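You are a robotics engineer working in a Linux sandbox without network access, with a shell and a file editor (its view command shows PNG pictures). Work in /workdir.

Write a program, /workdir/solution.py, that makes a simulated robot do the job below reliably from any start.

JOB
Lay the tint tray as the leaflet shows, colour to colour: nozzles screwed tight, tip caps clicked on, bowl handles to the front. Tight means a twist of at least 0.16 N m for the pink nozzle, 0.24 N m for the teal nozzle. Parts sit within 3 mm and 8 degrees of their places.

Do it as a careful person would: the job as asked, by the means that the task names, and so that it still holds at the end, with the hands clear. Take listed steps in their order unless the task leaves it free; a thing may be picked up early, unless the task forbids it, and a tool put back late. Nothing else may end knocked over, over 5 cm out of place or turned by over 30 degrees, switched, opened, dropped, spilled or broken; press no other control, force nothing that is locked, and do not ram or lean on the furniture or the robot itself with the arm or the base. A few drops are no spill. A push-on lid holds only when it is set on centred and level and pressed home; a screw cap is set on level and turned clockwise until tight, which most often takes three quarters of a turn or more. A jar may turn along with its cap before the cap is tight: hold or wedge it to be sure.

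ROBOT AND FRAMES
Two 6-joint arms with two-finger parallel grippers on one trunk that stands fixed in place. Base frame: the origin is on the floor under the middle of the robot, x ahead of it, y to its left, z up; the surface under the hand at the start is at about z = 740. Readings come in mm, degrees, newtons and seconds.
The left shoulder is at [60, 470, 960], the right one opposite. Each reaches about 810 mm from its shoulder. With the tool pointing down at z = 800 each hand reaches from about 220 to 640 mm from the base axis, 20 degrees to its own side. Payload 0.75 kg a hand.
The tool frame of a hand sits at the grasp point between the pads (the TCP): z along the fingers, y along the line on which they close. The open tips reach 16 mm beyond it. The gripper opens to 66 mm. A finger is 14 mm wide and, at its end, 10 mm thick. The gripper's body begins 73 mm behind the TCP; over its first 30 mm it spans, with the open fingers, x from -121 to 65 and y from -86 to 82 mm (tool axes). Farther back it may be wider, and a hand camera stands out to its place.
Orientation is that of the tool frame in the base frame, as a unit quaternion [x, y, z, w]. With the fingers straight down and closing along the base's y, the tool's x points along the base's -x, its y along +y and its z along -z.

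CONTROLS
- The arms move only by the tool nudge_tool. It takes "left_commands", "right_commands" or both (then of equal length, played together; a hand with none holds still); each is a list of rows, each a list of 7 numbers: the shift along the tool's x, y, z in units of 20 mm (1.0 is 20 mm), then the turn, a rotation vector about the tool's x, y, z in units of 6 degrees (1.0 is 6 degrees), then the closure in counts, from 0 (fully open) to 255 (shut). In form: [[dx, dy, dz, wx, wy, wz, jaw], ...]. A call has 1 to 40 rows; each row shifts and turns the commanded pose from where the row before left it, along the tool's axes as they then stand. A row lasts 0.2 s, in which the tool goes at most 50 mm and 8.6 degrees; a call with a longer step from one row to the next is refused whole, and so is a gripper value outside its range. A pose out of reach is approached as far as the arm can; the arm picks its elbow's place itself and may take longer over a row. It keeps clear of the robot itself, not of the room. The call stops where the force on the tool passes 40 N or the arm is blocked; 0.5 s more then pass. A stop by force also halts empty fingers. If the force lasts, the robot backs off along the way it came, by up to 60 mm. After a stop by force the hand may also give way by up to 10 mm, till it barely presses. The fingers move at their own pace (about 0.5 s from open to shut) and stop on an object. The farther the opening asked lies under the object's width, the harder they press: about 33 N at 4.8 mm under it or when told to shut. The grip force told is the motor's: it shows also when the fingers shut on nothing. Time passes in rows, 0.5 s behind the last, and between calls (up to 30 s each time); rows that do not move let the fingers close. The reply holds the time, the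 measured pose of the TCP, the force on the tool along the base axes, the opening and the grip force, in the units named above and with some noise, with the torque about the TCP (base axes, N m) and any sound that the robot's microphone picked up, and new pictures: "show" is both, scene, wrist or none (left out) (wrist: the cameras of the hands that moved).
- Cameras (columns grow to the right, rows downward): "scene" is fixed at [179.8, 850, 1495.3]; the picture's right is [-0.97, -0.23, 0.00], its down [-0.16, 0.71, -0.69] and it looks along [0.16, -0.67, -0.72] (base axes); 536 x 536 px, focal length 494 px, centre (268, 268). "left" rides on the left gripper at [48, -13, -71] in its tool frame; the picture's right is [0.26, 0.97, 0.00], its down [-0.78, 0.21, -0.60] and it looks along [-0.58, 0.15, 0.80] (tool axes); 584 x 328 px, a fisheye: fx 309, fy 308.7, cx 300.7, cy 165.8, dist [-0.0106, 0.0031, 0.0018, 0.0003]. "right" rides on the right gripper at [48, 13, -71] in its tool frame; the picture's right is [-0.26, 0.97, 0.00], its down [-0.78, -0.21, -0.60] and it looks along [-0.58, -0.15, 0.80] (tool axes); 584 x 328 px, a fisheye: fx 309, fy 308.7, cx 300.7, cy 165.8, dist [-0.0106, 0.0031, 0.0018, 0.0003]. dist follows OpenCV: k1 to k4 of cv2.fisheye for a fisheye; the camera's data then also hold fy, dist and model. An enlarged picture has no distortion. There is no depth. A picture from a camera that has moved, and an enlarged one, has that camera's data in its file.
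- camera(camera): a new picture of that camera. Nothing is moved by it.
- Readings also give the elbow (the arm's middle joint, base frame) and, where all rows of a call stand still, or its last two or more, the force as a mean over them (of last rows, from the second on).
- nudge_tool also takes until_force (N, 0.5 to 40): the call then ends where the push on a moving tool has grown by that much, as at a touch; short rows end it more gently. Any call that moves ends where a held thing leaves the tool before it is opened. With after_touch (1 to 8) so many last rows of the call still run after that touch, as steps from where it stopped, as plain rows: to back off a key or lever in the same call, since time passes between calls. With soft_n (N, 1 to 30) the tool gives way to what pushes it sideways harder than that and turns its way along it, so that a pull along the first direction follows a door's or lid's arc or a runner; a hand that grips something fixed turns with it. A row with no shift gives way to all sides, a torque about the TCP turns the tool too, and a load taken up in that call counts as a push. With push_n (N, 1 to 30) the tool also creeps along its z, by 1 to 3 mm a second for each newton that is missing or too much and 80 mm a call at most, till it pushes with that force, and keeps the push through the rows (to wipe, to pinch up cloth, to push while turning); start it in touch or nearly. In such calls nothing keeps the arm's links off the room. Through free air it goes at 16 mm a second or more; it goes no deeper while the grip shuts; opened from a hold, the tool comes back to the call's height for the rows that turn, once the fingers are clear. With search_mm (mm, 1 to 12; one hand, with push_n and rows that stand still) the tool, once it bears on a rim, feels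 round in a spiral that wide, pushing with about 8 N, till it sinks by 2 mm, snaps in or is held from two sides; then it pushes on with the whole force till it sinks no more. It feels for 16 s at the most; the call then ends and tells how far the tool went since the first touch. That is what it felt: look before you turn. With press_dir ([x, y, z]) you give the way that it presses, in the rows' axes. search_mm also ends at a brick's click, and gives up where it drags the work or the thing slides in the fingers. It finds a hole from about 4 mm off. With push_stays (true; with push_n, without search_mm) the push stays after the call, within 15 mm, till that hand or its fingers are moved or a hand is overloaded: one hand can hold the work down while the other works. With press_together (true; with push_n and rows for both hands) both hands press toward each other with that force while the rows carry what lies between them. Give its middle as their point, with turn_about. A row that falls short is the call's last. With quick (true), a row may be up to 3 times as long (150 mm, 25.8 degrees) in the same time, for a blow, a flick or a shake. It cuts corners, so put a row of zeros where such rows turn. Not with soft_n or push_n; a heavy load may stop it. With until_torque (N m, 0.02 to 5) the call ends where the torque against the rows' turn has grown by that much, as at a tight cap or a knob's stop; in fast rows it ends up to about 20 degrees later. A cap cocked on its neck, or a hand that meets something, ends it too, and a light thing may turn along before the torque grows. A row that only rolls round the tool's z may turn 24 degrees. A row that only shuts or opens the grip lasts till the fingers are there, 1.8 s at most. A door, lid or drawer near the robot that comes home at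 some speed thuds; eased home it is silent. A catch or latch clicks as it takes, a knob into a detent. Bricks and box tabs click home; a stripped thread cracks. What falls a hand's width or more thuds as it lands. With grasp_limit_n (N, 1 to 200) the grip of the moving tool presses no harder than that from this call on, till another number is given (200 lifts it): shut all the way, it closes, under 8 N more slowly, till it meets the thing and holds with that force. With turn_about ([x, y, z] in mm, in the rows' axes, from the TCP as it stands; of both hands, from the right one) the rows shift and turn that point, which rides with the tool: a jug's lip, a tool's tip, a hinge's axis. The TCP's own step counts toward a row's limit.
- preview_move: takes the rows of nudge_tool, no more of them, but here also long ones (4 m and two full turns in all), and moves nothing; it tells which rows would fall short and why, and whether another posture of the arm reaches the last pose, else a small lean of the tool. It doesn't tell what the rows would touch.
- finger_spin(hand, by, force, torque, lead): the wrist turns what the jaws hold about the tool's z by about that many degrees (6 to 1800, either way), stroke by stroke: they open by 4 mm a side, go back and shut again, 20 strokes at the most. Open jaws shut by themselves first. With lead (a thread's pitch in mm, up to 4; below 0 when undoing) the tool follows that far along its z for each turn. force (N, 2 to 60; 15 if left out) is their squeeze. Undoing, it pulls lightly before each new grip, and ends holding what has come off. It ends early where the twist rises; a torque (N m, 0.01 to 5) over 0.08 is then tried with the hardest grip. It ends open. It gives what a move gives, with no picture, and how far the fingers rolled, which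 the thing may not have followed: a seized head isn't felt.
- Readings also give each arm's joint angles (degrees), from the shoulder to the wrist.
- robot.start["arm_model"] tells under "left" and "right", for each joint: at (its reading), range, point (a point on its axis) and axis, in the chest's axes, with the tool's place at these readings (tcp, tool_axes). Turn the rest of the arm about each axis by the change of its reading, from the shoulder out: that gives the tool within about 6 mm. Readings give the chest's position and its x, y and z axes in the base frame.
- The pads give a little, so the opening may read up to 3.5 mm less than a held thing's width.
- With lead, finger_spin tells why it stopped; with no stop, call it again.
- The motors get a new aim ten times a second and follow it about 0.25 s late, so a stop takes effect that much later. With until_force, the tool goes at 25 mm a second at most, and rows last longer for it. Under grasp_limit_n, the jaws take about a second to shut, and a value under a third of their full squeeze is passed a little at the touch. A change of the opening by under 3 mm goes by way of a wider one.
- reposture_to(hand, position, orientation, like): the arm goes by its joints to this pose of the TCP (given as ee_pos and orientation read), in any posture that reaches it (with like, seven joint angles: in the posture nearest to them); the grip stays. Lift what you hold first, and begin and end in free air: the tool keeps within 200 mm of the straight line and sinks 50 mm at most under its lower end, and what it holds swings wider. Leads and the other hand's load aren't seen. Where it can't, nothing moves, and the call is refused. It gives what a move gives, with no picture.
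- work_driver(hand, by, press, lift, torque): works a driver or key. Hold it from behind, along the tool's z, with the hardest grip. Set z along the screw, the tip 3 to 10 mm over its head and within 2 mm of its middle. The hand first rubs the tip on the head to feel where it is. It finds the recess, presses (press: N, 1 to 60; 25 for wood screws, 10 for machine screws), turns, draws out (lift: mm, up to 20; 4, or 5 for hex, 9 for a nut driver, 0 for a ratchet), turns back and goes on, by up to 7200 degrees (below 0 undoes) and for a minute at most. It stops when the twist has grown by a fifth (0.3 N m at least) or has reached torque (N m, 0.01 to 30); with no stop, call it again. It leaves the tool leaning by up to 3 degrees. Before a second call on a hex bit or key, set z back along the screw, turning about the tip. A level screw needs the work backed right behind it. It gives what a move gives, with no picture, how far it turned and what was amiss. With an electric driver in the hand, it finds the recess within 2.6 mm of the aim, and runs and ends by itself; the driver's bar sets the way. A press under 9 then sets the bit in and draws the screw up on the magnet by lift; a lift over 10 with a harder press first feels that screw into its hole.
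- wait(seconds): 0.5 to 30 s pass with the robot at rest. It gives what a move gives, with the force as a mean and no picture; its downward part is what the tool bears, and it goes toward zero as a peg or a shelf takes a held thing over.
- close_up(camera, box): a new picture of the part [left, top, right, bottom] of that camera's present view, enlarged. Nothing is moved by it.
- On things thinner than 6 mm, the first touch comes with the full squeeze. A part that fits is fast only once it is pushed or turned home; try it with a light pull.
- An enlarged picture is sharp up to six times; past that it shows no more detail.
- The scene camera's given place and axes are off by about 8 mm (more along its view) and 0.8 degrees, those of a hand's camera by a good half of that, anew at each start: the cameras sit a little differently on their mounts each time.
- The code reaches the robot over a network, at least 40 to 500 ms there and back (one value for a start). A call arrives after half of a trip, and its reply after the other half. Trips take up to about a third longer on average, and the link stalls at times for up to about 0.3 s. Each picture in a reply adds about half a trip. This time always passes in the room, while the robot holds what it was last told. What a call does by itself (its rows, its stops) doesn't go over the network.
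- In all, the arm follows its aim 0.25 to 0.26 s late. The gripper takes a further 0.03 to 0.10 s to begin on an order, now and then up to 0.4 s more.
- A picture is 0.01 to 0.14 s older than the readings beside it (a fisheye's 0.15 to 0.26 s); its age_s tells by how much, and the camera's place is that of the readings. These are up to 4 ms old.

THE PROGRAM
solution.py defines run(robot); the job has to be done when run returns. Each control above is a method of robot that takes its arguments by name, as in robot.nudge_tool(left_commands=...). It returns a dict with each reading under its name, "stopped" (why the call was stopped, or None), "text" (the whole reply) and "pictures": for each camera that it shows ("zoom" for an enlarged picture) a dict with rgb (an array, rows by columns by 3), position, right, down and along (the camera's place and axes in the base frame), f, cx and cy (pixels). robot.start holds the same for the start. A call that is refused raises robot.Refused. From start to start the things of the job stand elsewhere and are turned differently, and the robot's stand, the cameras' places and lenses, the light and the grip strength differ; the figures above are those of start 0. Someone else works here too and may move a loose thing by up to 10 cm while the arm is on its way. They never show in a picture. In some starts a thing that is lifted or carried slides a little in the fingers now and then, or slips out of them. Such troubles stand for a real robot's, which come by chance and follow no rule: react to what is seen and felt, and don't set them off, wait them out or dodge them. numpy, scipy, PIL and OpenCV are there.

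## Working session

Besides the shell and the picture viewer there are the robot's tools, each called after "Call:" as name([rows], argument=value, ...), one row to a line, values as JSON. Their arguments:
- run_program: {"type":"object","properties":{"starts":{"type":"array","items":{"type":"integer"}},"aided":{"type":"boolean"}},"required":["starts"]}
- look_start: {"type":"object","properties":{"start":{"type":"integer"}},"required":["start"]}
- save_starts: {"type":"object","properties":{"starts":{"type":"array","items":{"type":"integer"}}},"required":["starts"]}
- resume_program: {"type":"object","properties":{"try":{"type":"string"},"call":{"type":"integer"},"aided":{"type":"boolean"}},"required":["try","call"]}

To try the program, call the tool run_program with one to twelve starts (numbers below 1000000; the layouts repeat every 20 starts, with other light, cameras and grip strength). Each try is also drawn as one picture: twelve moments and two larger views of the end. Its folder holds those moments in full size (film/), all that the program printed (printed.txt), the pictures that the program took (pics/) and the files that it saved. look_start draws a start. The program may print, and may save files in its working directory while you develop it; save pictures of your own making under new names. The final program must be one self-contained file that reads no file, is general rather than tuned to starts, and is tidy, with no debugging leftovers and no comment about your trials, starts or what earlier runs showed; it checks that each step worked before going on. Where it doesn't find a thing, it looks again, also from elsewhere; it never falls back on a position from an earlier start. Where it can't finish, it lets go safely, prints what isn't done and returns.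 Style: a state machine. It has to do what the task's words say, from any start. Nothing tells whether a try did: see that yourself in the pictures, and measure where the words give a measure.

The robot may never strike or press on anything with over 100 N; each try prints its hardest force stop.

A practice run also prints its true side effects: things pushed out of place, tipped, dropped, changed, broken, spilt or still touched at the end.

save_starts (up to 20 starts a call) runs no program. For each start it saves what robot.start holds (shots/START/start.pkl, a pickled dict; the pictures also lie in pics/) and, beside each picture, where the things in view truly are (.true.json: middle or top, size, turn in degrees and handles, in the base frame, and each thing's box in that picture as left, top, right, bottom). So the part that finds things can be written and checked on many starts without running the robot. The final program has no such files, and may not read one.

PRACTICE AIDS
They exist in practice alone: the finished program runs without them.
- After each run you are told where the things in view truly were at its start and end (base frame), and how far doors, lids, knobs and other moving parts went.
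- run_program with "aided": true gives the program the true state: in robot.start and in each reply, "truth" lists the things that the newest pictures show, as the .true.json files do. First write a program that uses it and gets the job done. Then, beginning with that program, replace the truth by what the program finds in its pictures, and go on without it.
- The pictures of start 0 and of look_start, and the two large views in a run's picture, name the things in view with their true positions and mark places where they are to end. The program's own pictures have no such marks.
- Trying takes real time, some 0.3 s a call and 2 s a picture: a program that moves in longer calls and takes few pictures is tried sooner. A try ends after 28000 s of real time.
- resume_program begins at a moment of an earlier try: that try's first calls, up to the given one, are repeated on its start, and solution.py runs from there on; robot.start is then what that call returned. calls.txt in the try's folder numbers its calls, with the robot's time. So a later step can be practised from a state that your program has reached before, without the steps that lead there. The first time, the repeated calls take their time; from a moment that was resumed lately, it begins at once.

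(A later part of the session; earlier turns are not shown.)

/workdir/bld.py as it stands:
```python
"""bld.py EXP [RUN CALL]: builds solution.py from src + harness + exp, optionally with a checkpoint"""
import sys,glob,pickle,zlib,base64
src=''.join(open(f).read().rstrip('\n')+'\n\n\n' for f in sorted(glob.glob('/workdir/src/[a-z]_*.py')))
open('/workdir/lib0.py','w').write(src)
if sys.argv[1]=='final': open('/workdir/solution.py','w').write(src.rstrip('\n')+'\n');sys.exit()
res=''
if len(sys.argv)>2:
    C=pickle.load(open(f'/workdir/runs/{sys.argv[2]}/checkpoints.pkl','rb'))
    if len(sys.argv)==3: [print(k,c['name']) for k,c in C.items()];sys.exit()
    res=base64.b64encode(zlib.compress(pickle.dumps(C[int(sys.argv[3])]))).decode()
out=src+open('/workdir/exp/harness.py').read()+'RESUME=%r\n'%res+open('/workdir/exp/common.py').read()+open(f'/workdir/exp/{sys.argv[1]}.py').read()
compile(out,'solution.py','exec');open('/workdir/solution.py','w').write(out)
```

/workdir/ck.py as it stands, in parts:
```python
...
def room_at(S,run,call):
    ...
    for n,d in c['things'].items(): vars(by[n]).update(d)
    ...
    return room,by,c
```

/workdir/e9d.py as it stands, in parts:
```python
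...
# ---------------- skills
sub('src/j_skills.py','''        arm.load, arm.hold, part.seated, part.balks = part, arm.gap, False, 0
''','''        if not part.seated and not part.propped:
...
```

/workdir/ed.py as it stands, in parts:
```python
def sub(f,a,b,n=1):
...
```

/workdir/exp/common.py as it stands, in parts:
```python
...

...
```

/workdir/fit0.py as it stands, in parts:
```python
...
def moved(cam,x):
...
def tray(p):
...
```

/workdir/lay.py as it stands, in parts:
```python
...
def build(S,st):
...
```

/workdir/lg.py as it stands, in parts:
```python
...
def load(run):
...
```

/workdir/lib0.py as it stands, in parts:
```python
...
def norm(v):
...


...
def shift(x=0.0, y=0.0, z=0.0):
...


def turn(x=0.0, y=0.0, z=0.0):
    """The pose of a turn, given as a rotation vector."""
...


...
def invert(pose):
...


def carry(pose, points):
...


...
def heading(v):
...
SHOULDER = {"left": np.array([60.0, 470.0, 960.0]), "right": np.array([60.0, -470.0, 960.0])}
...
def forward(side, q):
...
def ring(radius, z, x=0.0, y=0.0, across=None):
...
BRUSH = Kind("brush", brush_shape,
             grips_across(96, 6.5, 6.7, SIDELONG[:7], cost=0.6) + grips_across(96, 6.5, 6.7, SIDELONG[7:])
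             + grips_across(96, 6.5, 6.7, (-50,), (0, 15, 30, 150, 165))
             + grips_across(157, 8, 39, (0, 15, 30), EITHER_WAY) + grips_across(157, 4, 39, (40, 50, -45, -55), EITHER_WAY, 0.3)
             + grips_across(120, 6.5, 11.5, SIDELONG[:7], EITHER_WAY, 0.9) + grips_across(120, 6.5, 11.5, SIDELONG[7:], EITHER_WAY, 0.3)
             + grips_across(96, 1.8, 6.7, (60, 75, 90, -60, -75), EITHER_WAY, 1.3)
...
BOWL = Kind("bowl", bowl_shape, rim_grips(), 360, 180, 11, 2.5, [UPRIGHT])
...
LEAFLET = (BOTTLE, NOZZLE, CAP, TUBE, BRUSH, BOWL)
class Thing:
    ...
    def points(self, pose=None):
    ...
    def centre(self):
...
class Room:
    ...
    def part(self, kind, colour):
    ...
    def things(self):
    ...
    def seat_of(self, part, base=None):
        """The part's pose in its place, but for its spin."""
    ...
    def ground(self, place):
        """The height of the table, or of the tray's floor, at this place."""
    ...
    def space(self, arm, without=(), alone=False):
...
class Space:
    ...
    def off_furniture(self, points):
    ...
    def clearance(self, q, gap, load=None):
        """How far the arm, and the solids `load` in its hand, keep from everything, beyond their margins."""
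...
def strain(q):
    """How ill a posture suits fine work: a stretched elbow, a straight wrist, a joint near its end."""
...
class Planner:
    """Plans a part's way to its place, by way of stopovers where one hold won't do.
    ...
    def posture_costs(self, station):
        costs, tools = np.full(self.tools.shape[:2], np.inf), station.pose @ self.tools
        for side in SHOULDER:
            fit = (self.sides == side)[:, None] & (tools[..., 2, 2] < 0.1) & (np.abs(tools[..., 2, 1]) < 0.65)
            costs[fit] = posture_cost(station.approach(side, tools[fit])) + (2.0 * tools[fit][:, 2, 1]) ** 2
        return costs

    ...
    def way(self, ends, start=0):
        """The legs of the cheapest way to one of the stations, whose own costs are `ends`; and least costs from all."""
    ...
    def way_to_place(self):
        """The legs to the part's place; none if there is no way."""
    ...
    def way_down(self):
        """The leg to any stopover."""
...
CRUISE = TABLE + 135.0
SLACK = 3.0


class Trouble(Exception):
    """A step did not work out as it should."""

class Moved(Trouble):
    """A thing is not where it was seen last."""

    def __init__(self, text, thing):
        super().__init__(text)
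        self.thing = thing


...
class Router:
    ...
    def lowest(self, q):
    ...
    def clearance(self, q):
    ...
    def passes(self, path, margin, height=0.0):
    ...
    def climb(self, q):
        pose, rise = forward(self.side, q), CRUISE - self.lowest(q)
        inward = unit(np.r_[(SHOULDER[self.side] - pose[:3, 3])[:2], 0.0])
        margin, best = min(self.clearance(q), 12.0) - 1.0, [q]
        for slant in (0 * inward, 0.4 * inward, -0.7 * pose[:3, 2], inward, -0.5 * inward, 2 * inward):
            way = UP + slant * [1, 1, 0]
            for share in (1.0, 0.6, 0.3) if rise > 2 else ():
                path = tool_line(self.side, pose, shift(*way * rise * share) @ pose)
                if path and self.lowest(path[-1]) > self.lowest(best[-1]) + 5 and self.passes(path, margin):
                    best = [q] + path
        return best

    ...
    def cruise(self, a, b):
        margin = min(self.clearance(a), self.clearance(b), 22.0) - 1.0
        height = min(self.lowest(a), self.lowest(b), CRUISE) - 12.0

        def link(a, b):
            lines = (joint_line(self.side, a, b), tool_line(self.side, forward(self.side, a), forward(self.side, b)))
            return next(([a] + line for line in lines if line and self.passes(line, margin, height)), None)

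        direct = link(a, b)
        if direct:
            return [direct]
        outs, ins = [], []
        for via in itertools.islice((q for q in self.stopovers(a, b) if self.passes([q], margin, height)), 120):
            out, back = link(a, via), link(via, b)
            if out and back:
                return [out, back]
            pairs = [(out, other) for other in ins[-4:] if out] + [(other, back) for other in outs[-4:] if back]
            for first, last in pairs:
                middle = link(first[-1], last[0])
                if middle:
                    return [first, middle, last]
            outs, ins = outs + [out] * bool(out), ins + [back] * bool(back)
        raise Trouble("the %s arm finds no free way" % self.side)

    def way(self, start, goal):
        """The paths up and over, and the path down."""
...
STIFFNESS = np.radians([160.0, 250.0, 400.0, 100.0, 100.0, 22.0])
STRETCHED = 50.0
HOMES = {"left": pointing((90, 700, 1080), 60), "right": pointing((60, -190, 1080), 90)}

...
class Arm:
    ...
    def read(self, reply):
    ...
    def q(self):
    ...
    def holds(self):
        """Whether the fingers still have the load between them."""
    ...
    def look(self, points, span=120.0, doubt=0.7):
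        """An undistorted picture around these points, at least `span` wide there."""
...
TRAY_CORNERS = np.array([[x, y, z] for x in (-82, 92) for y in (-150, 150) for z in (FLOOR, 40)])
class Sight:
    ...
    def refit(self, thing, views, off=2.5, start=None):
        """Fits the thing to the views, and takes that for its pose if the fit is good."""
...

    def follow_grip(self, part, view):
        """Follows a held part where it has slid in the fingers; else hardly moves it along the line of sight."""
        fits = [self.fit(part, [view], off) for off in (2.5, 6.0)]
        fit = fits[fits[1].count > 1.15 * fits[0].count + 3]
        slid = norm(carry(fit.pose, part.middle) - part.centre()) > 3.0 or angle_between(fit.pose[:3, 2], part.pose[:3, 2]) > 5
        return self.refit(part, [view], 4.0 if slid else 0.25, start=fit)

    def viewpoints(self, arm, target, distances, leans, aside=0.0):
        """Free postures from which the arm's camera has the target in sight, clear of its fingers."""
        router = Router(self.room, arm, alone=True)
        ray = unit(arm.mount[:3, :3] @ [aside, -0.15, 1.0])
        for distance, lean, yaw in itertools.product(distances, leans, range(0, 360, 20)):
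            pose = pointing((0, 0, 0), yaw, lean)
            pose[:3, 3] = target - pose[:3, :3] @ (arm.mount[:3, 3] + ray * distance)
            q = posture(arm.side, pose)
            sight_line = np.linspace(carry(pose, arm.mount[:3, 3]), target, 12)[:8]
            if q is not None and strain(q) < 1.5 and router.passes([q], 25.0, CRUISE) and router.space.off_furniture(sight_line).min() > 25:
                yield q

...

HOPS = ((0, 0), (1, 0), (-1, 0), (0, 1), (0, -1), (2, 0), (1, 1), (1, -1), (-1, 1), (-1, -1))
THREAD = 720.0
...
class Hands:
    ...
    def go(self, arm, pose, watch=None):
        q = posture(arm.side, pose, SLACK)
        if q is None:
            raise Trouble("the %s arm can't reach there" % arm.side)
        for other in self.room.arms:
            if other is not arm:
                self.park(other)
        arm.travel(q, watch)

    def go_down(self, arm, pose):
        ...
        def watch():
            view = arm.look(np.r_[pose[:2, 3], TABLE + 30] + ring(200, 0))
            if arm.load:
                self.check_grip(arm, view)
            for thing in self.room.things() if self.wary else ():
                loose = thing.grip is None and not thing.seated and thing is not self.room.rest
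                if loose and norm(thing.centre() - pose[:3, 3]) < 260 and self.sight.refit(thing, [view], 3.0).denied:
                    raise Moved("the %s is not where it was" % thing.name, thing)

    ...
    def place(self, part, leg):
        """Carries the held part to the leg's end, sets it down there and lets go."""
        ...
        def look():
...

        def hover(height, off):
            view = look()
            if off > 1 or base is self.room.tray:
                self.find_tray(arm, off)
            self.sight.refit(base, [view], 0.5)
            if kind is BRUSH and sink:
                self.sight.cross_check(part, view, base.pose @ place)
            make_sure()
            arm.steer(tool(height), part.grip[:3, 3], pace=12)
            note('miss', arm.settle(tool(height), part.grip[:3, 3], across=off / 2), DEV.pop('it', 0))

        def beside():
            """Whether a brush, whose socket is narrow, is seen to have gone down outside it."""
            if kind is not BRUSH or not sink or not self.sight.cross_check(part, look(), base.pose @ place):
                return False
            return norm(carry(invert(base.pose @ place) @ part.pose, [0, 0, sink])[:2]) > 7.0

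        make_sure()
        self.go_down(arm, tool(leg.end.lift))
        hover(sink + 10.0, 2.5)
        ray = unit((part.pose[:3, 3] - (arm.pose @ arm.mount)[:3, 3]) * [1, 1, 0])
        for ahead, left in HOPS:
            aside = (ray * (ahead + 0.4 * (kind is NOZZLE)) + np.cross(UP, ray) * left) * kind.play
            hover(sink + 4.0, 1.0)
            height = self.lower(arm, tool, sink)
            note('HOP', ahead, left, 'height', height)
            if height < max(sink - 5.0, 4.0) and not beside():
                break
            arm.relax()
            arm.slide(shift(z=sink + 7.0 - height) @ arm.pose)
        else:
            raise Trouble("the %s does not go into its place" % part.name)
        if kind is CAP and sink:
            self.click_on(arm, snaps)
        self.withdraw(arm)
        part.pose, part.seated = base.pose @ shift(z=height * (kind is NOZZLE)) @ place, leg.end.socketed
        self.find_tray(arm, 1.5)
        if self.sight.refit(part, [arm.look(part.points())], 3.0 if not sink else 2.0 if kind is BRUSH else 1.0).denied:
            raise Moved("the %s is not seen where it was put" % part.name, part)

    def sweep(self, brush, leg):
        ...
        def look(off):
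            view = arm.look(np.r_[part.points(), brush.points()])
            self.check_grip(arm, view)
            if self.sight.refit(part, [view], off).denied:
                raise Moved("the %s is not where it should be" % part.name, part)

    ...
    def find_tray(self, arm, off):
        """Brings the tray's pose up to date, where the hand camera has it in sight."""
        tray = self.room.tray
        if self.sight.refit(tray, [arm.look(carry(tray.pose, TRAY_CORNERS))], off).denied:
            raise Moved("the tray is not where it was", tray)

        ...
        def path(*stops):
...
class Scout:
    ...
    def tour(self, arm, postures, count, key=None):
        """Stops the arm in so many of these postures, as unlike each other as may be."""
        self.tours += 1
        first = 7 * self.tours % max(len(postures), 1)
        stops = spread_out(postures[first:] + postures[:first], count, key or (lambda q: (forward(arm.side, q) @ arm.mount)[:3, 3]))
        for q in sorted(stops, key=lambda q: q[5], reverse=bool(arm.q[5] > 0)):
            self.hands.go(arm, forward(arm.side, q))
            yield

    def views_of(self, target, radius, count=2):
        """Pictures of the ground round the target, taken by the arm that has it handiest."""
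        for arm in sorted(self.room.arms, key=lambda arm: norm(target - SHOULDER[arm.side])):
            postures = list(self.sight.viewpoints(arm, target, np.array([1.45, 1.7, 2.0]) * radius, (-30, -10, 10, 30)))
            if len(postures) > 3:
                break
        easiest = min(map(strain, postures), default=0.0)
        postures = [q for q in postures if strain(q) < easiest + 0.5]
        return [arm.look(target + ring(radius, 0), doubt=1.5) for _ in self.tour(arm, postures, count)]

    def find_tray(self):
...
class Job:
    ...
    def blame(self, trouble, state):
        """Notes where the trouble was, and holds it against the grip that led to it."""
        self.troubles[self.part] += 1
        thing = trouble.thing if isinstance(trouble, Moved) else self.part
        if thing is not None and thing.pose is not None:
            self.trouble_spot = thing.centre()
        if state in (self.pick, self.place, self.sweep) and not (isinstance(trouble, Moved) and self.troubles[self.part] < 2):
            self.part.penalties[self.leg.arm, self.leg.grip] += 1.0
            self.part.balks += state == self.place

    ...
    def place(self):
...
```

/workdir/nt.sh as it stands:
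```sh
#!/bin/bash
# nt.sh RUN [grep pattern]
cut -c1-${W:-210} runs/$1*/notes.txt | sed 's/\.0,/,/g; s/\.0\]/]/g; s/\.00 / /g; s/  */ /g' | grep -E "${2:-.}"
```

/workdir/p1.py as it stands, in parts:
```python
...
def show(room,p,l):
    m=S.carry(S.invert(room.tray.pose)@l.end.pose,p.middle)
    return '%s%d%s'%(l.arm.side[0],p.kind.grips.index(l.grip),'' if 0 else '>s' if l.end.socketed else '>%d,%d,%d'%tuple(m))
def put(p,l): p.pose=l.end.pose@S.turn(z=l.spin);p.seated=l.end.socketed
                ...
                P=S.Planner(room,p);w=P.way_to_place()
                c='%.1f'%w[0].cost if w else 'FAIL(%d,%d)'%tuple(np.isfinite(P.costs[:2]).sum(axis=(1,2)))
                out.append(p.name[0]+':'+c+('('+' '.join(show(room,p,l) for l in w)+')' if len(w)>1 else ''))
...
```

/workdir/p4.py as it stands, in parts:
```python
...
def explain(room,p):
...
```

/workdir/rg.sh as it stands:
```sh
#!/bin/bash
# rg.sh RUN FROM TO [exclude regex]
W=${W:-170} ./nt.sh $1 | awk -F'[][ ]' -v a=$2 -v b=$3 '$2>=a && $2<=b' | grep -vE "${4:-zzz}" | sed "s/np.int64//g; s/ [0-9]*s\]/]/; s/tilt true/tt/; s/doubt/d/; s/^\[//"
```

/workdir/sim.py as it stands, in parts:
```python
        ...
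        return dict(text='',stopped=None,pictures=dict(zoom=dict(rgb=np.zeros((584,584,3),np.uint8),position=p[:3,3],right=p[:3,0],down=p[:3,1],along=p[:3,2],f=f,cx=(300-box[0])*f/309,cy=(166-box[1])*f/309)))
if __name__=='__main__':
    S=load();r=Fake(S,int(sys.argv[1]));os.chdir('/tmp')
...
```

```bash
cd /workdir; export OMP_NUM_THREADS=1 OPENBLAS_NUM_THREADS=1; ./rg.sh 035_start53 1059 1216 'cand|weak|  find| find |STATE' | grep -vE 'fit (teal|pink [tnb][uiro][bpuzt])' | cut -c1-150; ./rg.sh 035_start53 585 697 'cand|weak|  find| find |STATE' | grep -vE 'fit (pink|teal [tnb][iro][puztw])' | cut -c1-150
```

```text
1059] placed teal brush True -1.21
1059] PLAN pink bowl [('left', 5, (90), 2.2, 'F')]
1062] fit pink bowl OK n [72] sup 1 moved [-0.24 0.01 0.07] 0.1deg d 0.9 err [ 7.63 -2.62 -0.74] tt 0 mine 0.3
1064] fit pink bowl OK n [56] sup 0.95 moved [-0.05 -0.52 -0.25] 1.0deg d 0.7 err [ 7.58 -3.15 -0.99] tt 0 mine 0.2
1068] fit pink bowl OK n [53] sup 0.82 moved [-0.24 -0.51 0.06] 1.8deg d 0.6 err [ 7.34 -3.66 -0.92] tt 0 mine 0.0
1076] miss [ 0.26 -0.51 -0.05] 33
1077] gap 2.10
1082] fit pink bowl OK n [36] sup 0.64 moved [-3.59 -0.03 2.3 ] 5.6deg d 1.1 err [ 5.99 -5.28 -2.21] tt 4 mine 4.4
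1085] fit pink bowl OK n [37] sup 0.84 moved [-1.37 0.82 6.01] 6.1deg d 4.4 err [5.68 0.4 4.22] tt 1 mine 6.4
1085] fit tray OK n [201] sup 0.87 moved [0.98 1.85 0.42] 0.2deg d 0.5 err [ 5.9 -4.16 0.67] tt 0 mine 0.4
1088] fit tray OK n [154] sup 0.79 moved [ 0.29 -0.5 -0.68] 0.1deg d 0.4 err [ 6.18 -4.67 -0.01] tt 0 mine 0.4
1088] fit tray OK n [15] sup 1 moved [ 0.11 -0.1 -0.11] 0.1deg d 1.1 err [ 6.29 -4.76 -0.11] tt 0 mine 0.3
1096] miss [-0.41 0.79 0.86] 12
1097] fit pink bowl OK n [30] sup 0.48 moved [-0.15 -0.15 0.01] 0.2deg d 0.8 err [ 5.64 -0.21 4.06] tt 6 mine 1.3
1098] fit tray OK n [145] sup 0.78 moved [-0.35 0.16 -0.63] 0.1deg d 0.5 err [ 5.94 -4.6 -0.75] tt 0 mine 0.3
1099] miss [-0.34 0.14 -1.22] 1
1108] pushed [-2.2 1.1 7.3] [377.92 82.55 810.31]
1109] HOP 0 0 height 10.88
1112] fit pink bowl OK n [27] sup 0.43 moved [-0.16 -0.11 0. ] 0.2deg d 0.8 err [ 5.31 -0.5 3.25] tt 7 mine 0.3
1113] fit tray OK n [142] sup 0.81 moved [ 0.25 -0.24 0.28] 0.1deg d 0.5 err [ 6.19 -4.85 -0.47] tt 0 mine 0.2
1122] miss [-0.07 -0.81 0.21] 17
1128] pushed [-10.2 13.1 8.1] [376.11 84.46 807.05]
1129] HOP 1 0 height 8.04
1132] fit pink bowl OK n [30] sup 0.48 moved [-0.04 -0.06 0.01] 0.1deg d 0.8 err [ 5.37 -0.05 3.77] tt 7 mine 0.3
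1133] fit tray OK n [148] sup 0.83 moved [-0.26 0.26 -0.13] 0.0deg d 0.4 err [ 5.93 -4.59 -0.59] tt 0 mine 0.2
1142] miss [ 0.11 -0.57 0.99] 14
1151] pushed [ 6.9 -9.2 9.4] [379.36 80.75 810.16]
1152] HOP -1 0 height 10.98
1155] fit pink bowl OK n [28] sup 0.44 moved [-0.09 -0.04 0.01] 0.1deg d 0.8 err [ 4.17 -0.64 3.6 ] tt 7 mine 0.5
1156] fit tray OK n [147] sup 0.79 moved [-0.03 -0.11 -0.02] 0.0deg d 0.5 err [ 5.9 -4.69 -0.62] tt 0 mine 0.3
1166] miss [-0.13 -0.08 -0.13] 18
1175] pushed [1.6 2.1 7.4] [376.76 82.08 809.54]
1176] HOP 0 1 height 9.98
1179] fit pink bowl OK n [28] sup 0.44 moved [-0.04 -0.02 0.01] 0.1deg d 0.8 err [ 4.23 -0.3 3.08] tt 7 mine 0.1
1180] fit tray OK n [147] sup 0.83 moved [ 0.14 -0.26 0.01] 0.0deg d 0.5 err [ 6.03 -4.95 -0.61] tt 0 mine 0.2
1186] miss [ 0.17 -0.05 1.66] 14
1194] pushed [-5.4 3.1 8.7] [379.44 82.35 809.64]
1195] HOP 0 -1 height 10.14
1198] fit pink bowl OK n [28] sup 0.44 moved [-0.06 0. 0.01] 0.1deg d 0.8 err [4.55 0.33 3.7 ] tt 8 mine 0.2
1199] fit tray OK n [145] sup 0.81 moved [0.09 0.33 0.09] 0.1deg d 0.5 err [ 6.12 -4.63 -0.52] tt 0 mine 0.2
1200] miss [ 0. -0.06 0.36] 8
1208] pushed [ 0.7 -0.7 8.3] [375.04 84.98 804.8 ]
1209] HOP 2 0 height 5.36
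1215] fit tray OK n [163] sup 0.80 moved [-0.25 -0.21 -0.21] 0.2deg d 0.5 err [ 5.88 -4.84 -0.73] tt 0 mine 0.3
1216] fit pink bowl OK n [57] sup 1 moved [0.58 0.26 0.28] 0.4deg d 0.5 err [ 7.17 -2.99 -0.42] tt 0 mine 0.3
1216] placed pink bowl True -0.38
1216] PLAN teal bowl [('left', 2, (45), 2.5, 'F')]
586] fit teal tube OK n [101] sup 0.86 moved [ 0.03 0.1 -0.05] 0.3deg d 0.4 err [ 5.52 -0.5 0.36] tt 97 mine 97.2
587] fit tray OK n [182] sup 0.98 moved [ 0.37 0.13 -0.43] 0.4deg d 0.5 err [ 6.26 -1.11 -0.25] tt 0 mine 0.2
587] fit tray OK n [101] sup 1 moved [-0.04 0.06 0.13] 0.3deg d 0.5 err [ 6.21 -1.05 -0.13] tt 0 mine 0.4
590] miss [ 0.29 1.08 -0.7 ] 6
591] fit teal tube OK n [93] sup 0.89 moved [-0.02 -0. -0.02] 0.2deg d 0.4 err [ 5.32 -0.93 0.4 ] tt 96 mine 96.5
592] fit tray OK n [185] sup 0.98 moved [ 0.07 -0.3 0.35] 0.2deg d 0.4 err [ 6.28 -1.35 0.22] tt 0 mine 0.2
592] fit tray OK n [93] sup 1 moved [ 0. 1.15 -0.69] 0.2deg d 0.5 err [ 6.28 -0.2 -0.47] tt 0 mine 0.3
598] miss [0.29 0.1 0.07] 6
599] pushed [-1.5 0.5 9.7] [391.01 -23.18 782.64]
600] HOP 0 0 height 1.07
606] fit tray OK n [174] sup 0.91 moved [-0. -1.11 0.77] 0.2deg d 0.4 err [ 6.28 -1.31 0.3 ] tt 0 mine 0.4
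607] fit teal tube DENIED n [22] sup 0.25 moved [-0.04 -3.49 -0.29] 7.2deg d 1.9 err [-0.31 -8.39 -0.65] tt 96 mine 96.1
607] TROUBLE the teal tube is not seen where it was put
613] fit tray OK n [164 132 169] sup 0.89 moved [-0.73 -1.47 0.29] 0.3deg d 1.4 err [ 5.55 -2.78 0.6 ] tt 0 mine 0.3
613] fit teal tube OK n [36 35 34] sup 0.97 moved [4.81 4.83 0.68] 1.6deg d 1.9 err [ 4.5 -3.56 0.03] tt 96 mine 96.4
613] PLAN teal tube [('right', 7, (180), 3, 'F')]
615] fit tray OK n [182] sup 0.96 moved [-1.25 -2.25 -0.46] 0.4deg d 0.4 err [ 4.3 -5.03 0.13] tt 0 mine 0.7
615] fit teal tube OK n [50] sup 0.98 moved [-1.06 -1.72 0.29] 1.2deg d 1.7 err [ 3.44 -5.28 0.32] tt 96 mine 96.3
617] fit teal tube OK n [69] sup 1 moved [0.01 1.17 0.03] 0.7deg d 2.0 err [ 3.45 -4.1 0.35] tt 96 mine 96.1
621] fit teal tube OK n [98] sup 1 moved [-0.36 0.05 -0.23] 1.4deg d 0.7 err [ 3.09 -4.05 0.12] tt 96 mine 96.1
629] miss [-0.47 -0.24 0.25] 14
630] gap 27.10
634] fit teal tube OK n [41] sup 0.43 moved [-0.72 0.14 -0.36] 0.9deg d 0.6 err [ 5.19 -3.53 1.54] tt 93 mine 96.9
636] fit teal tube OK n [64] sup 0.63 moved [-0.06 -0.07 0.23] 0.5deg d 0.6 err [ 2.7 -5.09 -1.87] tt 4 mine 0.8
636] fit tray OK n [67] sup 0.93 moved [ 0.47 1.67 -0.15] 0.3deg d 1.1 err [ 4.77 -3.36 -0.02] tt 0 mine 0.6
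638] fit teal tube OK n [51] sup 0.66 moved [-0.31 -0.19 0. ] 1.2deg d 0.6 err [ 2.15 -4.34 -1.49] tt 4 mine 1.0
639] fit tray OK n [101] sup 0.98 moved [-0.46 0.28 -0.46] 0.5deg d 0.4 err [ 4.3 -3.08 -0.48] tt 0 mine 0.5
639] fit tray OK n [86] sup 0.95 moved [-0.06 0.1 -0.04] 0.1deg d 0.5 err [ 4.24 -2.98 -0.52] tt 0 mine 0.5
641] miss [-0.72 -0.2 1.37] 5
642] fit teal tube OK n [54] sup 0.62 moved [0.11 0.01 0.02] 0.4deg d 0.6 err [ 2.72 -5.06 -1.82] tt 3 mine 0.4
643] fit tray OK n [108] sup 0.96 moved [-0.05 -0.33 -0.54] 0.1deg d 0.4 err [ 4.19 -3.31 -1.06] tt 0 mine 0.4
643] fit tray OK n [86] sup 0.96 moved [-0.03 0.08 -0. ] 0.1deg d 0.5 err [ 4.17 -3.23 -1.07] tt 0 mine 0.4
645] miss [ 0.28 -0.17 1.34] 2
651] pushed [-5.4 -5. 8.1] [481.94 -46.77 815.3 ]
652] HOP 0 0 height 16.26
655] fit teal tube OK n [65] sup 0.75 moved [-0.07 0.14 0.64] 0.2deg d 0.5 err [ 2.82 -4.32 -1.24] tt 3 mine 0.4
656] fit tray OK n [104] sup 0.95 moved [-0.24 0.07 -0.03] 0.1deg d 0.4 err [ 3.92 -3.16 -1.1 ] tt 0 mine 0.4
656] fit tray OK n [87] sup 0.97 moved [ 0.01 0.07 -0. ] 0.0deg d 0.5 err [ 3.93 -3.09 -1.1 ] tt 0 mine 0.4
659] miss [-0.08 0.02 0.58] 8
667] pushed [1. 2.1 8.5] [481.76 -44.49 815.2 ]
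668] HOP 1 0 height 16.77
671] fit teal tube OK n [77] sup 0.81 moved [-0.03 -0.09 0.12] 0.8deg d 0.5 err [ 3.04 -4.81 -1.35] tt 2 mine 0.6
672] fit tray OK n [112] sup 0.96 moved [ 0.32 -0.06 0.09] 0.1deg d 0.4 err [ 4.25 -3.14 -1.01] tt 0 mine 0.5
672] fit tray OK n [91] sup 0.97 moved [-0.04 -0.05 0.06] 0.0deg d 0.4 err [ 4.22 -3.19 -0.95] tt 0 mine 0.5
678] miss [0.24 0.03 1.24] 13
686] pushed [-8. -6.9 7.8] [482.03 -48.1 797.7 ]
687] HOP -1 0 height -0.82
696] fit tray OK n [199] sup 0.96 moved [-0.49 0.35 -0.23] 0.1deg d 0.4 err [ 3.73 -2.84 -1.19] tt 0 mine 0.5
697] fit teal tube OK n [59] sup 1 moved [ 0. -0.94 -0.11] 1.6deg d 0.8 err [ 1.71 -4.45 -0.33] tt 0 mine 0.4
697] placed teal tube True -1.64
697] PLAN pink tube [('right', 26, (180), 6.6, array([ 20., -95., 33.])), ('left', 0, (0), 3, 'F')]
```

```bash
cd /workdir; export OMP_NUM_THREADS=1 OPENBLAS_NUM_THREADS=1; cp -r src src_ctx9; cat ed.py; cat > e10a.py <<'E'
from ed import *
sub('f_plan','np.abs(tools[..., 2, 1]) < 0.65','np.abs(tools[..., 2, 1]) < 0.76')
# router
sub('g_arm','''class Moved(Trouble):''','''class NoWay(Trouble):
    """An arm can't get to where it is wanted; it has not moved."""


class Moved(Trouble):''')
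sub('g_arm','raise Trouble("the %s arm finds no free way" % self.side)','raise NoWay("the %s arm finds no free way" % self.side)')
sub('g_arm','''        margin, best = min(self.clearance(q), 12.0) - 1.0, [q]
''','''        margin, best = min(self.clearance(q), 12.0) - 1.0, [q]

        def merit(path):
            return self.lowest(path[-1]) - 2.0 * max(0.0, STRETCHED - path[-1][2])

''')
sub('g_arm','if path and self.lowest(path[-1]) > self.lowest(best[-1]) + 5 and self.passes(path, margin):','if path and merit(path) > merit(best) + 5 and self.passes(path, margin):')
sub('g_arm','''SLACK = 3.0
''','''SLACK = 3.0
STRETCHED = 50.0
''')
sub('g_arm','''STRETCHED = 50.0
HOMES''','HOMES')
# sight
sub('h_sight','''    def follow_grip(self''','''    def confirm(self, thing, views, off=3.0):
        """Whether the thing may still be about where it is believed to be; it is followed there."""
        return not (self.refit(thing, views, off).denied and self.refit(thing, views, 8.0).denied)

    def follow_grip(self''')
sub('h_sight','''            if q is not None and strain(q) < 1.5 and router.passes([q], 25.0, CRUISE) and router.space.off_furniture(sight_line).min() > 25:
''','''            easy = q is not None and q[2] > STRETCHED - 10 and strain(q) < 1.5
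            if easy and router.passes([q], 25.0, CRUISE) and router.space.off_furniture(sight_line).min() > 25:
''')
# skills
sub('j_skills','HOPS = ((0, 0), (1, 0), (-1, 0), (0, 1), (0, -1), (2, 0), (1, 1), (1, -1), (-1, 1), (-1, -1))','HOPS = ((0, 0), (1, 0), (-1, 0), (0, 0), (2, 0), (0, 1), (0, -1), (1, 1), (1, -1), (-1, 1), (-1, -1))')
sub('j_skills','''            raise Trouble("the %s arm can't reach there" % arm.side)''','''            raise NoWay("the %s arm can't reach there" % arm.side)''')
sub('j_skills','and self.sight.refit(thing, [view], 3.0).denied:','and not self.sight.confirm(thing, [view]):')
sub('j_skills','''        def hover(height, off):''','''        def hover(height, off, missed):''')
sub('j_skills','''            if kind is BRUSH and sink:
                self.sight.cross_check''','''            if sink and (kind in (BRUSH, BOWL) or missed and base is self.room.tray):
                self.sight.cross_check''')
sub('j_skills','hover(sink + 10.0, 2.5)','hover(sink + 10.0, 2.5, False)')
sub('j_skills','for ahead, left in HOPS:','for misses, (ahead, left) in enumerate(HOPS):')
sub('j_skills','hover(sink + 4.0, 1.0)','hover(sink + 4.0, 1.0, misses > 0)')
sub('j_skills','if self.sight.refit(part, [arm.look(part.points())], 3.0 if not sink else 2.0 if kind is BRUSH else 1.0).denied:','if not self.sight.confirm(part, [arm.look(part.points())], 3.0 if not sink else 2.0 if kind is BRUSH else 1.0):')
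sub('j_skills','if self.sight.refit(part, [view], off).denied:','if not self.sight.confirm(part, [view], off):')
sub('j_skills','if self.sight.refit(tray, [arm.look(carry(tray.pose, TRAY_CORNERS))], off).denied:','if not self.sight.confirm(tray, [arm.look(carry(tray.pose, TRAY_CORNERS))], off):')
# scout
sub('k_scout','''            self.hands.go(arm, forward(arm.side, q))
            yield
''','''            try:
                self.hands.go(arm, forward(arm.side, q))
            except NoWay:
                continue
            yield
''')
sub('k_scout','''        """Pictures of the ground round the target, taken by the arm that has it handiest."""
        for arm in sorted(self.room.arms, key=lambda arm: norm(target - SHOULDER[arm.side])):
            postures = list(self.sight.viewpoints(arm, target, np.array([1.45, 1.7, 2.0]) * radius, (-30, -10, 10, 30)))
''','''        """Pictures of the ground round the target, taken by the arm that has it handiest; one with a load can't make way."""
        arms = [arm for arm in self.room.arms if arm.load] or self.room.arms
        for arm in sorted(arms, key=lambda arm: norm(target - SHOULDER[arm.side])):
            leans = range(-30, 80 if arm.load else 40, 20)
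            postures = list(self.sight.viewpoints(arm, target, np.array([1.45, 1.7, 2.0, 2.4]) * radius, leans))
''')
sub('k_scout','''        return [arm.look(target + ring(radius, 0), doubt=1.5) for _ in self.tour(arm, postures, count)]
''','''        views = [arm.look(target + ring(radius, 0), doubt=1.5) for _ in self.tour(arm, postures, count)]
        return views or [arm.look(target + ring(radius, 0), doubt=1.5)]
''')
# job
sub('l_job','''        if thing is not None and thing.pose is not None:
''','''        if thing is not None and thing.pose is not None and state != self.recover:
''')
E
python e10a.py && python bld.py z1 && python q2.py | cut -c1-300 | grep -v '^ *\[' ; ONLY=tube python p1.py 0 9
```

```text
def sub(f,a,b,n=1):
    f='/workdir/'+f;s=open(f).read();assert a in s,(f,a);open(f,'w').write(s.replace(a,b,n))
def between(f,a,b,new):
    f='/workdir/'+f;s=open(f).read();i=s.index(a);j=s.index(b,i) if b else len(s);open(f,'w').write(s[:i]+new+s[j:])
0 |tub t:8.7(l4>-37,80,26 l13>s l30>s) p:11.2(l42>-37,80,26 l14>s) 126s
9 |tub t:8.1(l9>-38,-80,26 l1>s l30>s) p:11.6(l53>-38,80,26 l14>s) 157sTraceback (most recent call last):
  File "/workdir/e10a.py", line 2, in <module>
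    sub('f_plan','np.abs(tools[..., 2, 1]) < 0.65','np.abs(tools[..., 2, 1]) < 0.76')
    ~~~^^^^^^^^^^^^^^^^^^^^^^^^^^^^^^^^^^^^^^^^^^^^^^^^^^^^^^^^^^^^^^^^^^^^^^^^^^^^^^
  File "/workdir/ed.py", line 2, in sub
    f='/workdir/'+f;s=open(f).read();assert a in s,(f,a);open(f,'w').write(s.replace(a,b,n))
                      ~~~~^^^
FileNotFoundError: [Errno 2] No such file or directory: '/workdir/f_plan'
```

```bash
cd /workdir; export OMP_NUM_THREADS=1 OPENBLAS_NUM_THREADS=1; cat > ed.py <<'E'
def path(f): return '/workdir/'+(f if '.' in f else 'src/%s.py'%f)
def sub(f,a,b,n=1):
    f=path(f);s=open(f).read();assert a in s,(f,a);open(f,'w').write(s.replace(a,b,n))
def between(f,a,b,new):
    f=path(f);s=open(f).read();i=s.index(a);j=s.index(b,i) if b else len(s);open(f,'w').write(s[:i]+new+s[j:])
E
cat >> e10a.py <<'E'
sub('l_job','''    def finish(self):
        for arm in self.room.arms:
            for action in (self.hands.give_up, self.hands.park):''','''    def put_by(self, arm):
        """Sets down, wherever there is room, a part that can't be brought to its place."""
        if arm.holds() and not arm.load.fast:
            for leg in Planner(self.room, arm.load).way_down()[:1]:
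                self.hands.place(arm.load, leg)

    def finish(self):
        for arm in sorted(self.room.arms, key=lambda arm: arm.load is None):
            for action in (self.put_by, self.hands.give_up, self.hands.park):''')
E
python e10a.py && python bld.py z1 && cat > q2.py <<'E'
import sys,time,numpy as np,lib0 as S,ck,lay,dbg
S.note=print
for run,call in (('035_start40',1077),('035_start49',621)):
    room,by,c=ck.room_at(S,run,call);p=by['pink tube'];t=time.time()
    w=S.Planner(room,p).way_to_place();print([(l.arm.side,p.kind.grips.index(l.grip),int(l.angle),round(float(l.cost),1),l.end.local[:3,3].round()) for l in w],time.time()-t)
E
python -m cProfile -s tottime q2.py | head -28 | cut -c1-200
```

```text
[('left', 48, 315, 15.4, array([-68., 132.,  33.])), ('left', 3, 0, 6.7, array([ 110., -215.,   16.])), ('left', 0, 0, 3.3, array([66., 92.,  7.]))] 48.132569789886475
[('left', 52, 135, 15.0, array([  14., -110.,   33.])), ('left', 9, 180, 6.5, array([-53.,  22.,  33.])), ('left', 0, 0, 2.9, array([66., 92.,  7.]))] 44.996965169906616
         4344492 function calls (4327654 primitive calls) in 95.023 seconds

   Ordered by: internal time

   ncalls  tottime  percall  cumtime  percall filename:lineno(function)
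        6   36.061    6.010   80.014   13.336 lib0.py:1021(way)
   189449   14.629    0.000   14.629    0.000 {method 'reduce' of 'numpy.ufunc' objects}
    10082   10.363    0.001   10.363    0.001 {method 'reduceat' of 'numpy.ufunc' objects}
    10316    4.997    0.000   32.369    0.003 lib0.py:846(clearance)
    10316    3.556    0.000   14.492    0.001 lib0.py:716(distance)
    10473    3.351    0.000    5.245    0.001 lib0.py:125(postures_for)
    13200    1.813    0.000    2.851    0.000 lib0.py:1047(clear)
    10316    1.803    0.000    2.416    0.000 lib0.py:842(off_furniture)
    41066    1.615    0.000    1.654    0.000 lib0.py:65(carry)
    36712    1.214    0.000    1.594    0.000 _index_tricks_impl.py:344(__getitem__)
    16830    0.975    0.000    0.975    0.000 {Rodrigues}
    22254    0.704    0.000    0.772    0.000 shape_base.py:380(stack)
    63092    0.671    0.000    0.904    0.000 _twodim_base_impl.py:176(eye)
    10324    0.596    0.000    1.760    0.000 lib0.py:111(links)
   101406    0.543    0.000   11.638    0.000 {method 'min' of 'numpy.ndarray' objects}
      909    0.529    0.001    3.277    0.004 lib0.py:979(posture_costs)
     4612    0.507    0.000    0.507    0.000 {built-in method scipy.spatial._distance_pybind.cdist_euclidean}
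    41296    0.483    0.000    0.649    0.000 lib0.py:101(_about_z)
    10469    0.442    0.000    6.672    0.001 lib0.py:876(approach)
    63090    0.440    0.000    1.344    0.000 lib0.py:40(frame)
    10324    0.421    0.000    3.201    0.000 lib0.py:734(arm_balls)
```

```bash
cd /workdir; export OMP_NUM_THREADS=1 OPENBLAS_NUM_THREADS=1; python - <<'E'
import pickle,numpy as np,glob,lib0 as S
for r in sorted(glob.glob('runs/035*')):
    L=pickle.load(open(r+'/log.pkl','rb'))
    for name in ('pink tube','teal tube'):
        o=[]
        for e in L:
            if e['tag']=='fit' and e['name']==name and e['count']>=10 and e['support']>.6 and abs(e['pose'][2,2])<.3 and S.carry(e['pose'],[0,0,60])[2]<756:
                o.append('%s:%.0f(%d)'%(e['views'][0],np.degrees(np.arcsin(e['pose'][2,1])),e['count']))
        print(r[9:],name[0],*o[:16])
E
```

```text
start40 p 42:7(76) 44:7(76) 212:9(25) 816:9(26) 912:10(29) 961:10(138) 1080:10(140) 1086:10(137) 1408:11(54) 1425:11(48)
start40 t 42:-11(77) 47:-11(77) 47:-11(78) 44:-11(76) 212:-7(34) 334:-6(35) 340:-11(159) 816:-9(32) 860:-9(37) 912:-12(19) 914:-10(85) 919:-10(80) 988:10(84) 990:10(60) 992:10(100) 996:10(119)
start43 p 61:10(103) 61:9(104) 235:10(45) 518:11(36) 641:11(27) 643:9(103) 647:9(66)
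start43 t 44:-10(143) 48:-10(141) 48:-10(142) 44:-10(140) 235:-5(47) 518:-0(41) 571:-9(60) 641:-12(37) 690:-11(37) 752:-10(33) 754:-9(100) 759:-10(105)
start47 p 46:11(106) 50:11(106)
start47 t 48:-10(162) 50:-10(162) 50:-10(161)
start49 p 44:10(83) 164:13(27) 408:10(34) 447:10(35) 487:11(43) 624:10(140) 630:9(129) 930:11(25)
start49 t 44:-11(75) 42:-11(73) 44:12(54) 111:-10(10) 164:-7(25) 408:-12(44) 447:-13(48) 487:-9(47) 489:-12(49) 493:-11(52)
start52 p 61:10(118) 121:12(19)
start52 t 48:-10(153) 44:-10(153) 44:-10(153) 92:-12(34) 121:-12(62)
start53 p 61:9(117) 61:9(117) 461:9(22) 566:12(27) 584:10(57) 609:9(76) 615:9(22) 700:9(49) 702:10(77) 706:9(91)
start53 t 46:-10(152) 46:-10(152) 46:-10(154) 461:-6(44) 514:-9(49) 566:-10(34) 568:-10(127) 572:-10(94)
```

```bash
cd /workdir; export OMP_NUM_THREADS=1 OPENBLAS_NUM_THREADS=1; cat > p8.py <<'E'
"""p8.py KIND N SEED: plans from random dropped poses"""
import sys,time,os,numpy as np,lib0 as S
from lay import *
from scipy.spatial import cKDTree
S.note=lambda *a:None
kind=next(k for k in S.LEAFLET if k.name.startswith(sys.argv[1]));rng=np.random.default_rng(int(sys.argv[3]))
def show(room,p,l):
    m=S.carry(S.invert(room.tray.pose)@l.end.pose,p.middle)
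    return '%s%d%s'%(l.arm.side[0],p.kind.grips.index(l.grip),'>s' if l.end.socketed else '>%d,%d,%d'%tuple(m))
def case(rng):
    st=int(rng.integers(20));room=build(S,st);p=room.part(kind,int(rng.choice([1,-1])))
    for o in room.parts:
        if S.LEAFLET.index(o.kind)<S.LEAFLET.index(kind) or o.kind is kind and o is not p and rng.random()<.5:
            o.pose=room.seat_of(o)@S.turn(z=o.kind.spin);o.seated=o.done=True
    a,b=p.centre(),room.seat_of(p)[:3,3];near=cKDTree(np.concatenate([t.points() for t in room.things() if t is not p]))
    for _ in range(500):
        c=a+(b-a)*rng.random()+rng.normal(size=3)*45;k=int(rng.integers(len(kind.rests)))
        if kind in S.ROUND and k==0: continue
        if kind is S.BRUSH: k=1
        pose=S.shift(c[0],c[1],room.ground(c))@S.turn(z=rng.uniform(0,360))@kind.rests[k]
        if near.query(p.points(pose))[0].min()>2 and not any(np.hypot(*(S.carry(pose,p.middle)-o.centre())[:2])<55 for o in room.parts if o.kind is S.BOWL and o is not p): p.pose=pose;return st,room,p,k
if __name__=='__main__':
  for i in range(int(sys.argv[2])):
    st,room,p,k=case(rng);t=time.time();P=S.Planner(room,p);w=P.way_to_place()
    c='%.1f'%w[0].cost if w else 'FAIL(%d,%d)'%tuple(np.isfinite(P.costs[:2]).sum(axis=(1,2)))
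    print(i,st,p.name,'rest',k,p.centre()[:2].round(),'rel',S.carry(S.invert(room.tray.pose),p.centre())[:2].round(),'hd %.0f'%S.heading(p.pose[:3,2]),c,*[show(room,p,l) for l in w],'%.0fs'%(time.time()-t),flush=True)
E
(python p8.py bot 12 1; python p8.py tube 6 1) > o1.txt 2>&1 & (python p8.py noz 12 1; python p8.py tip 12 1) > o2.txt 2>&1; wait; cat o1.txt o2.txt
```

```text
0 9 teal bottle rest 1 [ 382. -182.] rel [  48. -376.] hd 94 4.2 r4>s 5s
1 6 teal bottle rest 1 [624. -79.] rel [ 258. -135.] hd 174 9.0 r21>s 5s
2 3 pink bottle rest 1 [ 566. -233.] rel [ 178. -286.] hd 164 4.6 r4>s 5s
3 4 teal bottle rest 1 [561.  65.] rel [ 236. -145.] hd -96 FAIL(0,555) 4s
4 1 teal bottle rest 1 [606. -35.] rel [ 187. -162.] hd -162 2.7 r4>s 4s
5 5 pink bottle rest 1 [578. -43.] rel [ 203. -103.] hd -145 4.8 r25>s 5s
6 13 pink bottle rest 1 [663. -74.] rel [ 250. -135.] hd 124 FAIL(0,439) 4s
7 3 teal bottle rest 1 [ 601. -106.] rel [ 218. -161.] hd 69 FAIL(1,549) 6s
8 7 teal bottle rest 1 [ 728. -279.] rel [ 238. -349.] hd -179 5.5 r20>s 5s
9 5 pink bottle rest 1 [523. -80.] rel [ 148. -140.] hd -95 3.9 r6>s 5s
10 14 pink bottle rest 1 [ 652. -239.] rel [ 211. -302.] hd 39 FAIL(0,448) 4s
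11 2 teal bottle rest 1 [519. -37.] rel [162. -99.] hd 120 2.9 l11>s 5s
0 9 teal tube rest 0 [326. -25.] rel [  -8. -219.] hd 48 5.3 l14>s l30>s 4s
1 7 pink tube rest 0 [ 412. -244.] rel [ -75. -297.] hd 94 5.8 r3>-38,-80,26 l0>s 3s
2 6 teal tube rest 0 [ 391. -233.] rel [  22. -286.] hd 101 5.4 r7>s r30>s 3s
3 9 pink tube rest 0 [172.  77.] rel [-162. -117.] hd -158 8.4 l38>-37,80,26 l0>s 14s
4 2 pink tube rest 0 [ 269. -241.] rel [ -94. -294.] hd 162 7.8 r37>-38,80,26 l14>s 5s
5 19 teal tube rest 0 [356. -11.] rel [  24. -221.] hd 8 7.8 l16>-38,-80,26 l14>s l30>s 11s
0 9 teal nozzle rest 2 [456.  20.] rel [ 122. -174.] hd -166 4.6 l14>s 2s
1 16 pink nozzle rest 2 [ 527. -102.] rel [ 176. -142.] hd 94 FAIL(10,197) 5s
2 4 pink nozzle rest 2 [483.  30.] rel [ 158. -180.] hd -165 3.5 l14>s 2s
3 18 pink nozzle rest 2 [484.  17.] rel [ 116. -122.] hd -114 FAIL(1,159) 9s
4 15 teal nozzle rest 2 [ 479. -110.] rel [ 139. -264.] hd -148 FAIL(0,153) 2s
5 17 pink nozzle rest 2 [561.  13.] rel [ 196. -130.] hd 137 3.8 l14>s 2s
6 12 pink nozzle rest 1 [550. -76.] rel [ 151. -186.] hd -17 FAIL(8,179) 5s
7 16 pink nozzle rest 2 [ 464. -157.] rel [ 115. -201.] hd -144 6.0 r8>s 3s
8 0 pink nozzle rest 1 [432.  19.] rel [  88. -186.] hd 139 3.7 l14>s 2s
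9 2 pink nozzle rest 2 [ 514. -140.] rel [ 154. -201.] hd -138 FAIL(6,177) 7s
10 12 pink nozzle rest 1 [567. -59.] rel [ 168. -169.] hd -19 FAIL(3,179) 2s
11 12 pink nozzle rest 1 [556. -37.] rel [ 157. -147.] hd -159 4.6 r6>s 1s
0 9 teal tip cap rest 2 [359. -23.] rel [  25. -217.] hd 55 FAIL(19,184) 3s
1 2 teal tip cap rest 2 [489. -31.] rel [132. -92.] hd -68 FAIL(5,171) 3s
2 9 pink tip cap rest 1 [383.  76.] rel [  49. -118.] hd -176 FAIL(0,191) 2s
3 19 teal tip cap rest 2 [362. -24.] rel [  29. -235.] hd 80 FAIL(24,173) 3s
4 12 pink tip cap rest 1 [421.  -1.] rel [  22. -111.] hd -130 4.6 r14>s 2s
5 4 teal tip cap rest 2 [517.  -7.] rel [ 192. -217.] hd 122 FAIL(4,183) 3s
6 17 pink tip cap rest 2 [445. -42.] rel [  84. -193.] hd 62 FAIL(9,185) 3s
7 12 pink tip cap rest 2 [405.  -9.] rel [   6. -119.] hd 138 FAIL(7,184) 3s
8 17 pink tip cap rest 2 [439. -76.] rel [  81. -226.] hd 45 FAIL(19,180) 3s
9 2 pink tip cap rest 1 [471.   9.] rel [116. -51.] hd 131 FAIL(0,205) 2s
10 5 pink tip cap rest 2 [ 410. -129.] rel [  35. -189.] hd 51 FAIL(13,190) 3s
11 18 pink tip cap rest 2 [403.  23.] rel [  34. -120.] hd -84 FAIL(14,186) 3s
```

```bash
cd /workdir; export OMP_NUM_THREADS=1 OPENBLAS_NUM_THREADS=1; cat > p9.py <<'E'
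import sys,numpy as np,p8,p4
for i in range(max(map(int,sys.argv[4:]))+1):
    st,room,p,k=p8.case(p8.rng)
    if str(i) in sys.argv[4:]: print(i,p.name,k,p.centre().round());p4.explain(room,p)
E
(python p9.py bot 0 1 3 6 7 10; python p9.py tip 0 1 2 9; python p9.py noz 0 1 3 4) | cut -c1-230 | sed "s/'//g"; for s in 8 9; do ./nt.sh 033_start$s 'TROUBLE|text' | cut -c1-220 | grep -v 'text: taken' | head -8; done
```

```text
3 teal bottle 1 [561.  65. 762.]
   left 14 (-4.8, fingA-pink nozzle, 10, 15, j1 7) (-5.9, fingB-pink nozzle, 15, 195, j1 8) (-5.9, fingA-pink nozzle, 9, 15, j1 8) 
      beyond 5 (2.5, rail-leaflet, 15, 180, j1 -6) (5.4, rail-leaflet, 9, 0, j1 -8)
   right 5 (-70.6, link-shelf, 4, 30, j1 1) (-79.4, link-shelf, 3, 30, j1 2) (-95.4, link-shelf, 19, 10, j1 2) 
      beyond 27
6 pink bottle 1 [663. -74. 762.]
   left 0 
      beyond 0
   right 0 
      beyond 0
7 teal bottle 1 [ 601. -106.  762.]
   left 0 
      beyond 0
   right 15 (0.2, bracket-pink bottle, 14, 165, j1 2) (-4.8, fingB-table, 8, 330, j1 6) (-4.9, fingA-table, 14, 150, j5 1) 
      beyond 4 (1.9, fingB-table, 8, 345, j1 -1)
10 pink bottle 1 [ 652. -239.  762.]
   left 0 
      beyond 0
   right 17 (-4.8, fingB-table, 8, 330, j1 4) (-4.9, fingB-table, 9, 330, j1 13) (-5.1, fingA-table, 15, 150, j5 2) 
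      beyond 9
2 pink tip cap 1 [383.  76. 753.]
   left 62 (-2.2, fingB-tray, 9, 0, j1 27) (-3.3, bracket-tray, 5, 0, j1 25) (-3.7, fingB-trayfloor, 14, 195, j4 15) 
      beyond 13
   right 24 (-2.2, fingB-tray, 9, 0, j1 2) (-3.3, bracket-tray, 5, 0, j1 4) (-3.7, fingB-trayfloor, 9, 345, j1 13) 
      beyond 23
9 pink tip cap 1 [471.   9. 746.]
   left 28 (-15.2, rail-teal nozzle, 15, 210, j1 4) (-18.2, rail-teal nozzle, 10, 30, j1 5) (-19.8, rail-teal nozzle, 15, 195, j1 8) 
      beyond 27
   right 17 (-4.8, fingA-tray, 17, 165, j1 2) (-8.3, bracket-teal nozzle, 13, 345, j1 3) (-14.1, rail-tray, 6, 330, j1 3) 
      beyond 4
3 pink nozzle 2 [484.  17. 752.]
   left 16 (-3.4, fingA-tray, 10, 15, j1 6) (-8.6, rail-teal bottle, 16, 195, j1 7) (-10.3, fingA-tray, 9, 30, j1 8) 
      beyond 4
   right 32 (-0.8, fingB-tray, 15, 180, j1 3) (-3.3, fingB-tray, 15, 195, j1 7) (-7.1, fingA-tray, 9, 0, j1 5) 
      beyond 15
4 teal nozzle 2 [ 479. -110.  752.]
   left 0 
      beyond 0
   right 47 (-3.0, link-shelf, 14, 210, j1 19) (-4.4, bracket-teal tube, 8, 30, j1 19) (-8.1, cam-table, 13, 210, j1 18) 
      beyond 18
[119 246s] TROUBLE the teal nozzle is not where it was
[262 463s] text: stopped in row 12 (left hand): the torque grew by the amount asked; the commanded pose is now the measured one
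[272 479s] text: stopped in row 12 (left hand): the torque grew by the amount asked; the commanded pose is now the measured one
[409 697s] text: stopped in row 9 (left hand): the torque grew by the amount asked; the commanded pose is now the measured one
[419 711s] text: stopped in row 7 (left hand): the torque grew by the amount asked; the commanded pose is now the measured one
[471 783s] text: heard: snap
[479 790s] TROUBLE the teal tip cap is not seen where it was put
[488 816s] TROUBLE the teal tip cap is not where it was
[100 237s] TROUBLE the pink brush is not seen where it was put
[304 592s] text: stopped in row 9 (left hand): the torque grew by the amount asked; the commanded pose is now the measured one
[314 606s] text: stopped in row 3 (left hand): the torque grew by the amount asked; the commanded pose is now the measured one
[444 839s] text: stopped in row 16 (left hand): the torque grew by the amount asked; the commanded pose is now the measured one
[455 856s] text: stopped in row 6 (left hand): the torque grew by the amount asked; the commanded pose is now the measured one
[509 934s] text: heard: snap
[555 996s] text: heard: snap
[672 1197s] text: heard: thud, thud | stopped in row 9 (left hand): the held thing left the tool; the commanded pose is now the measured one
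```

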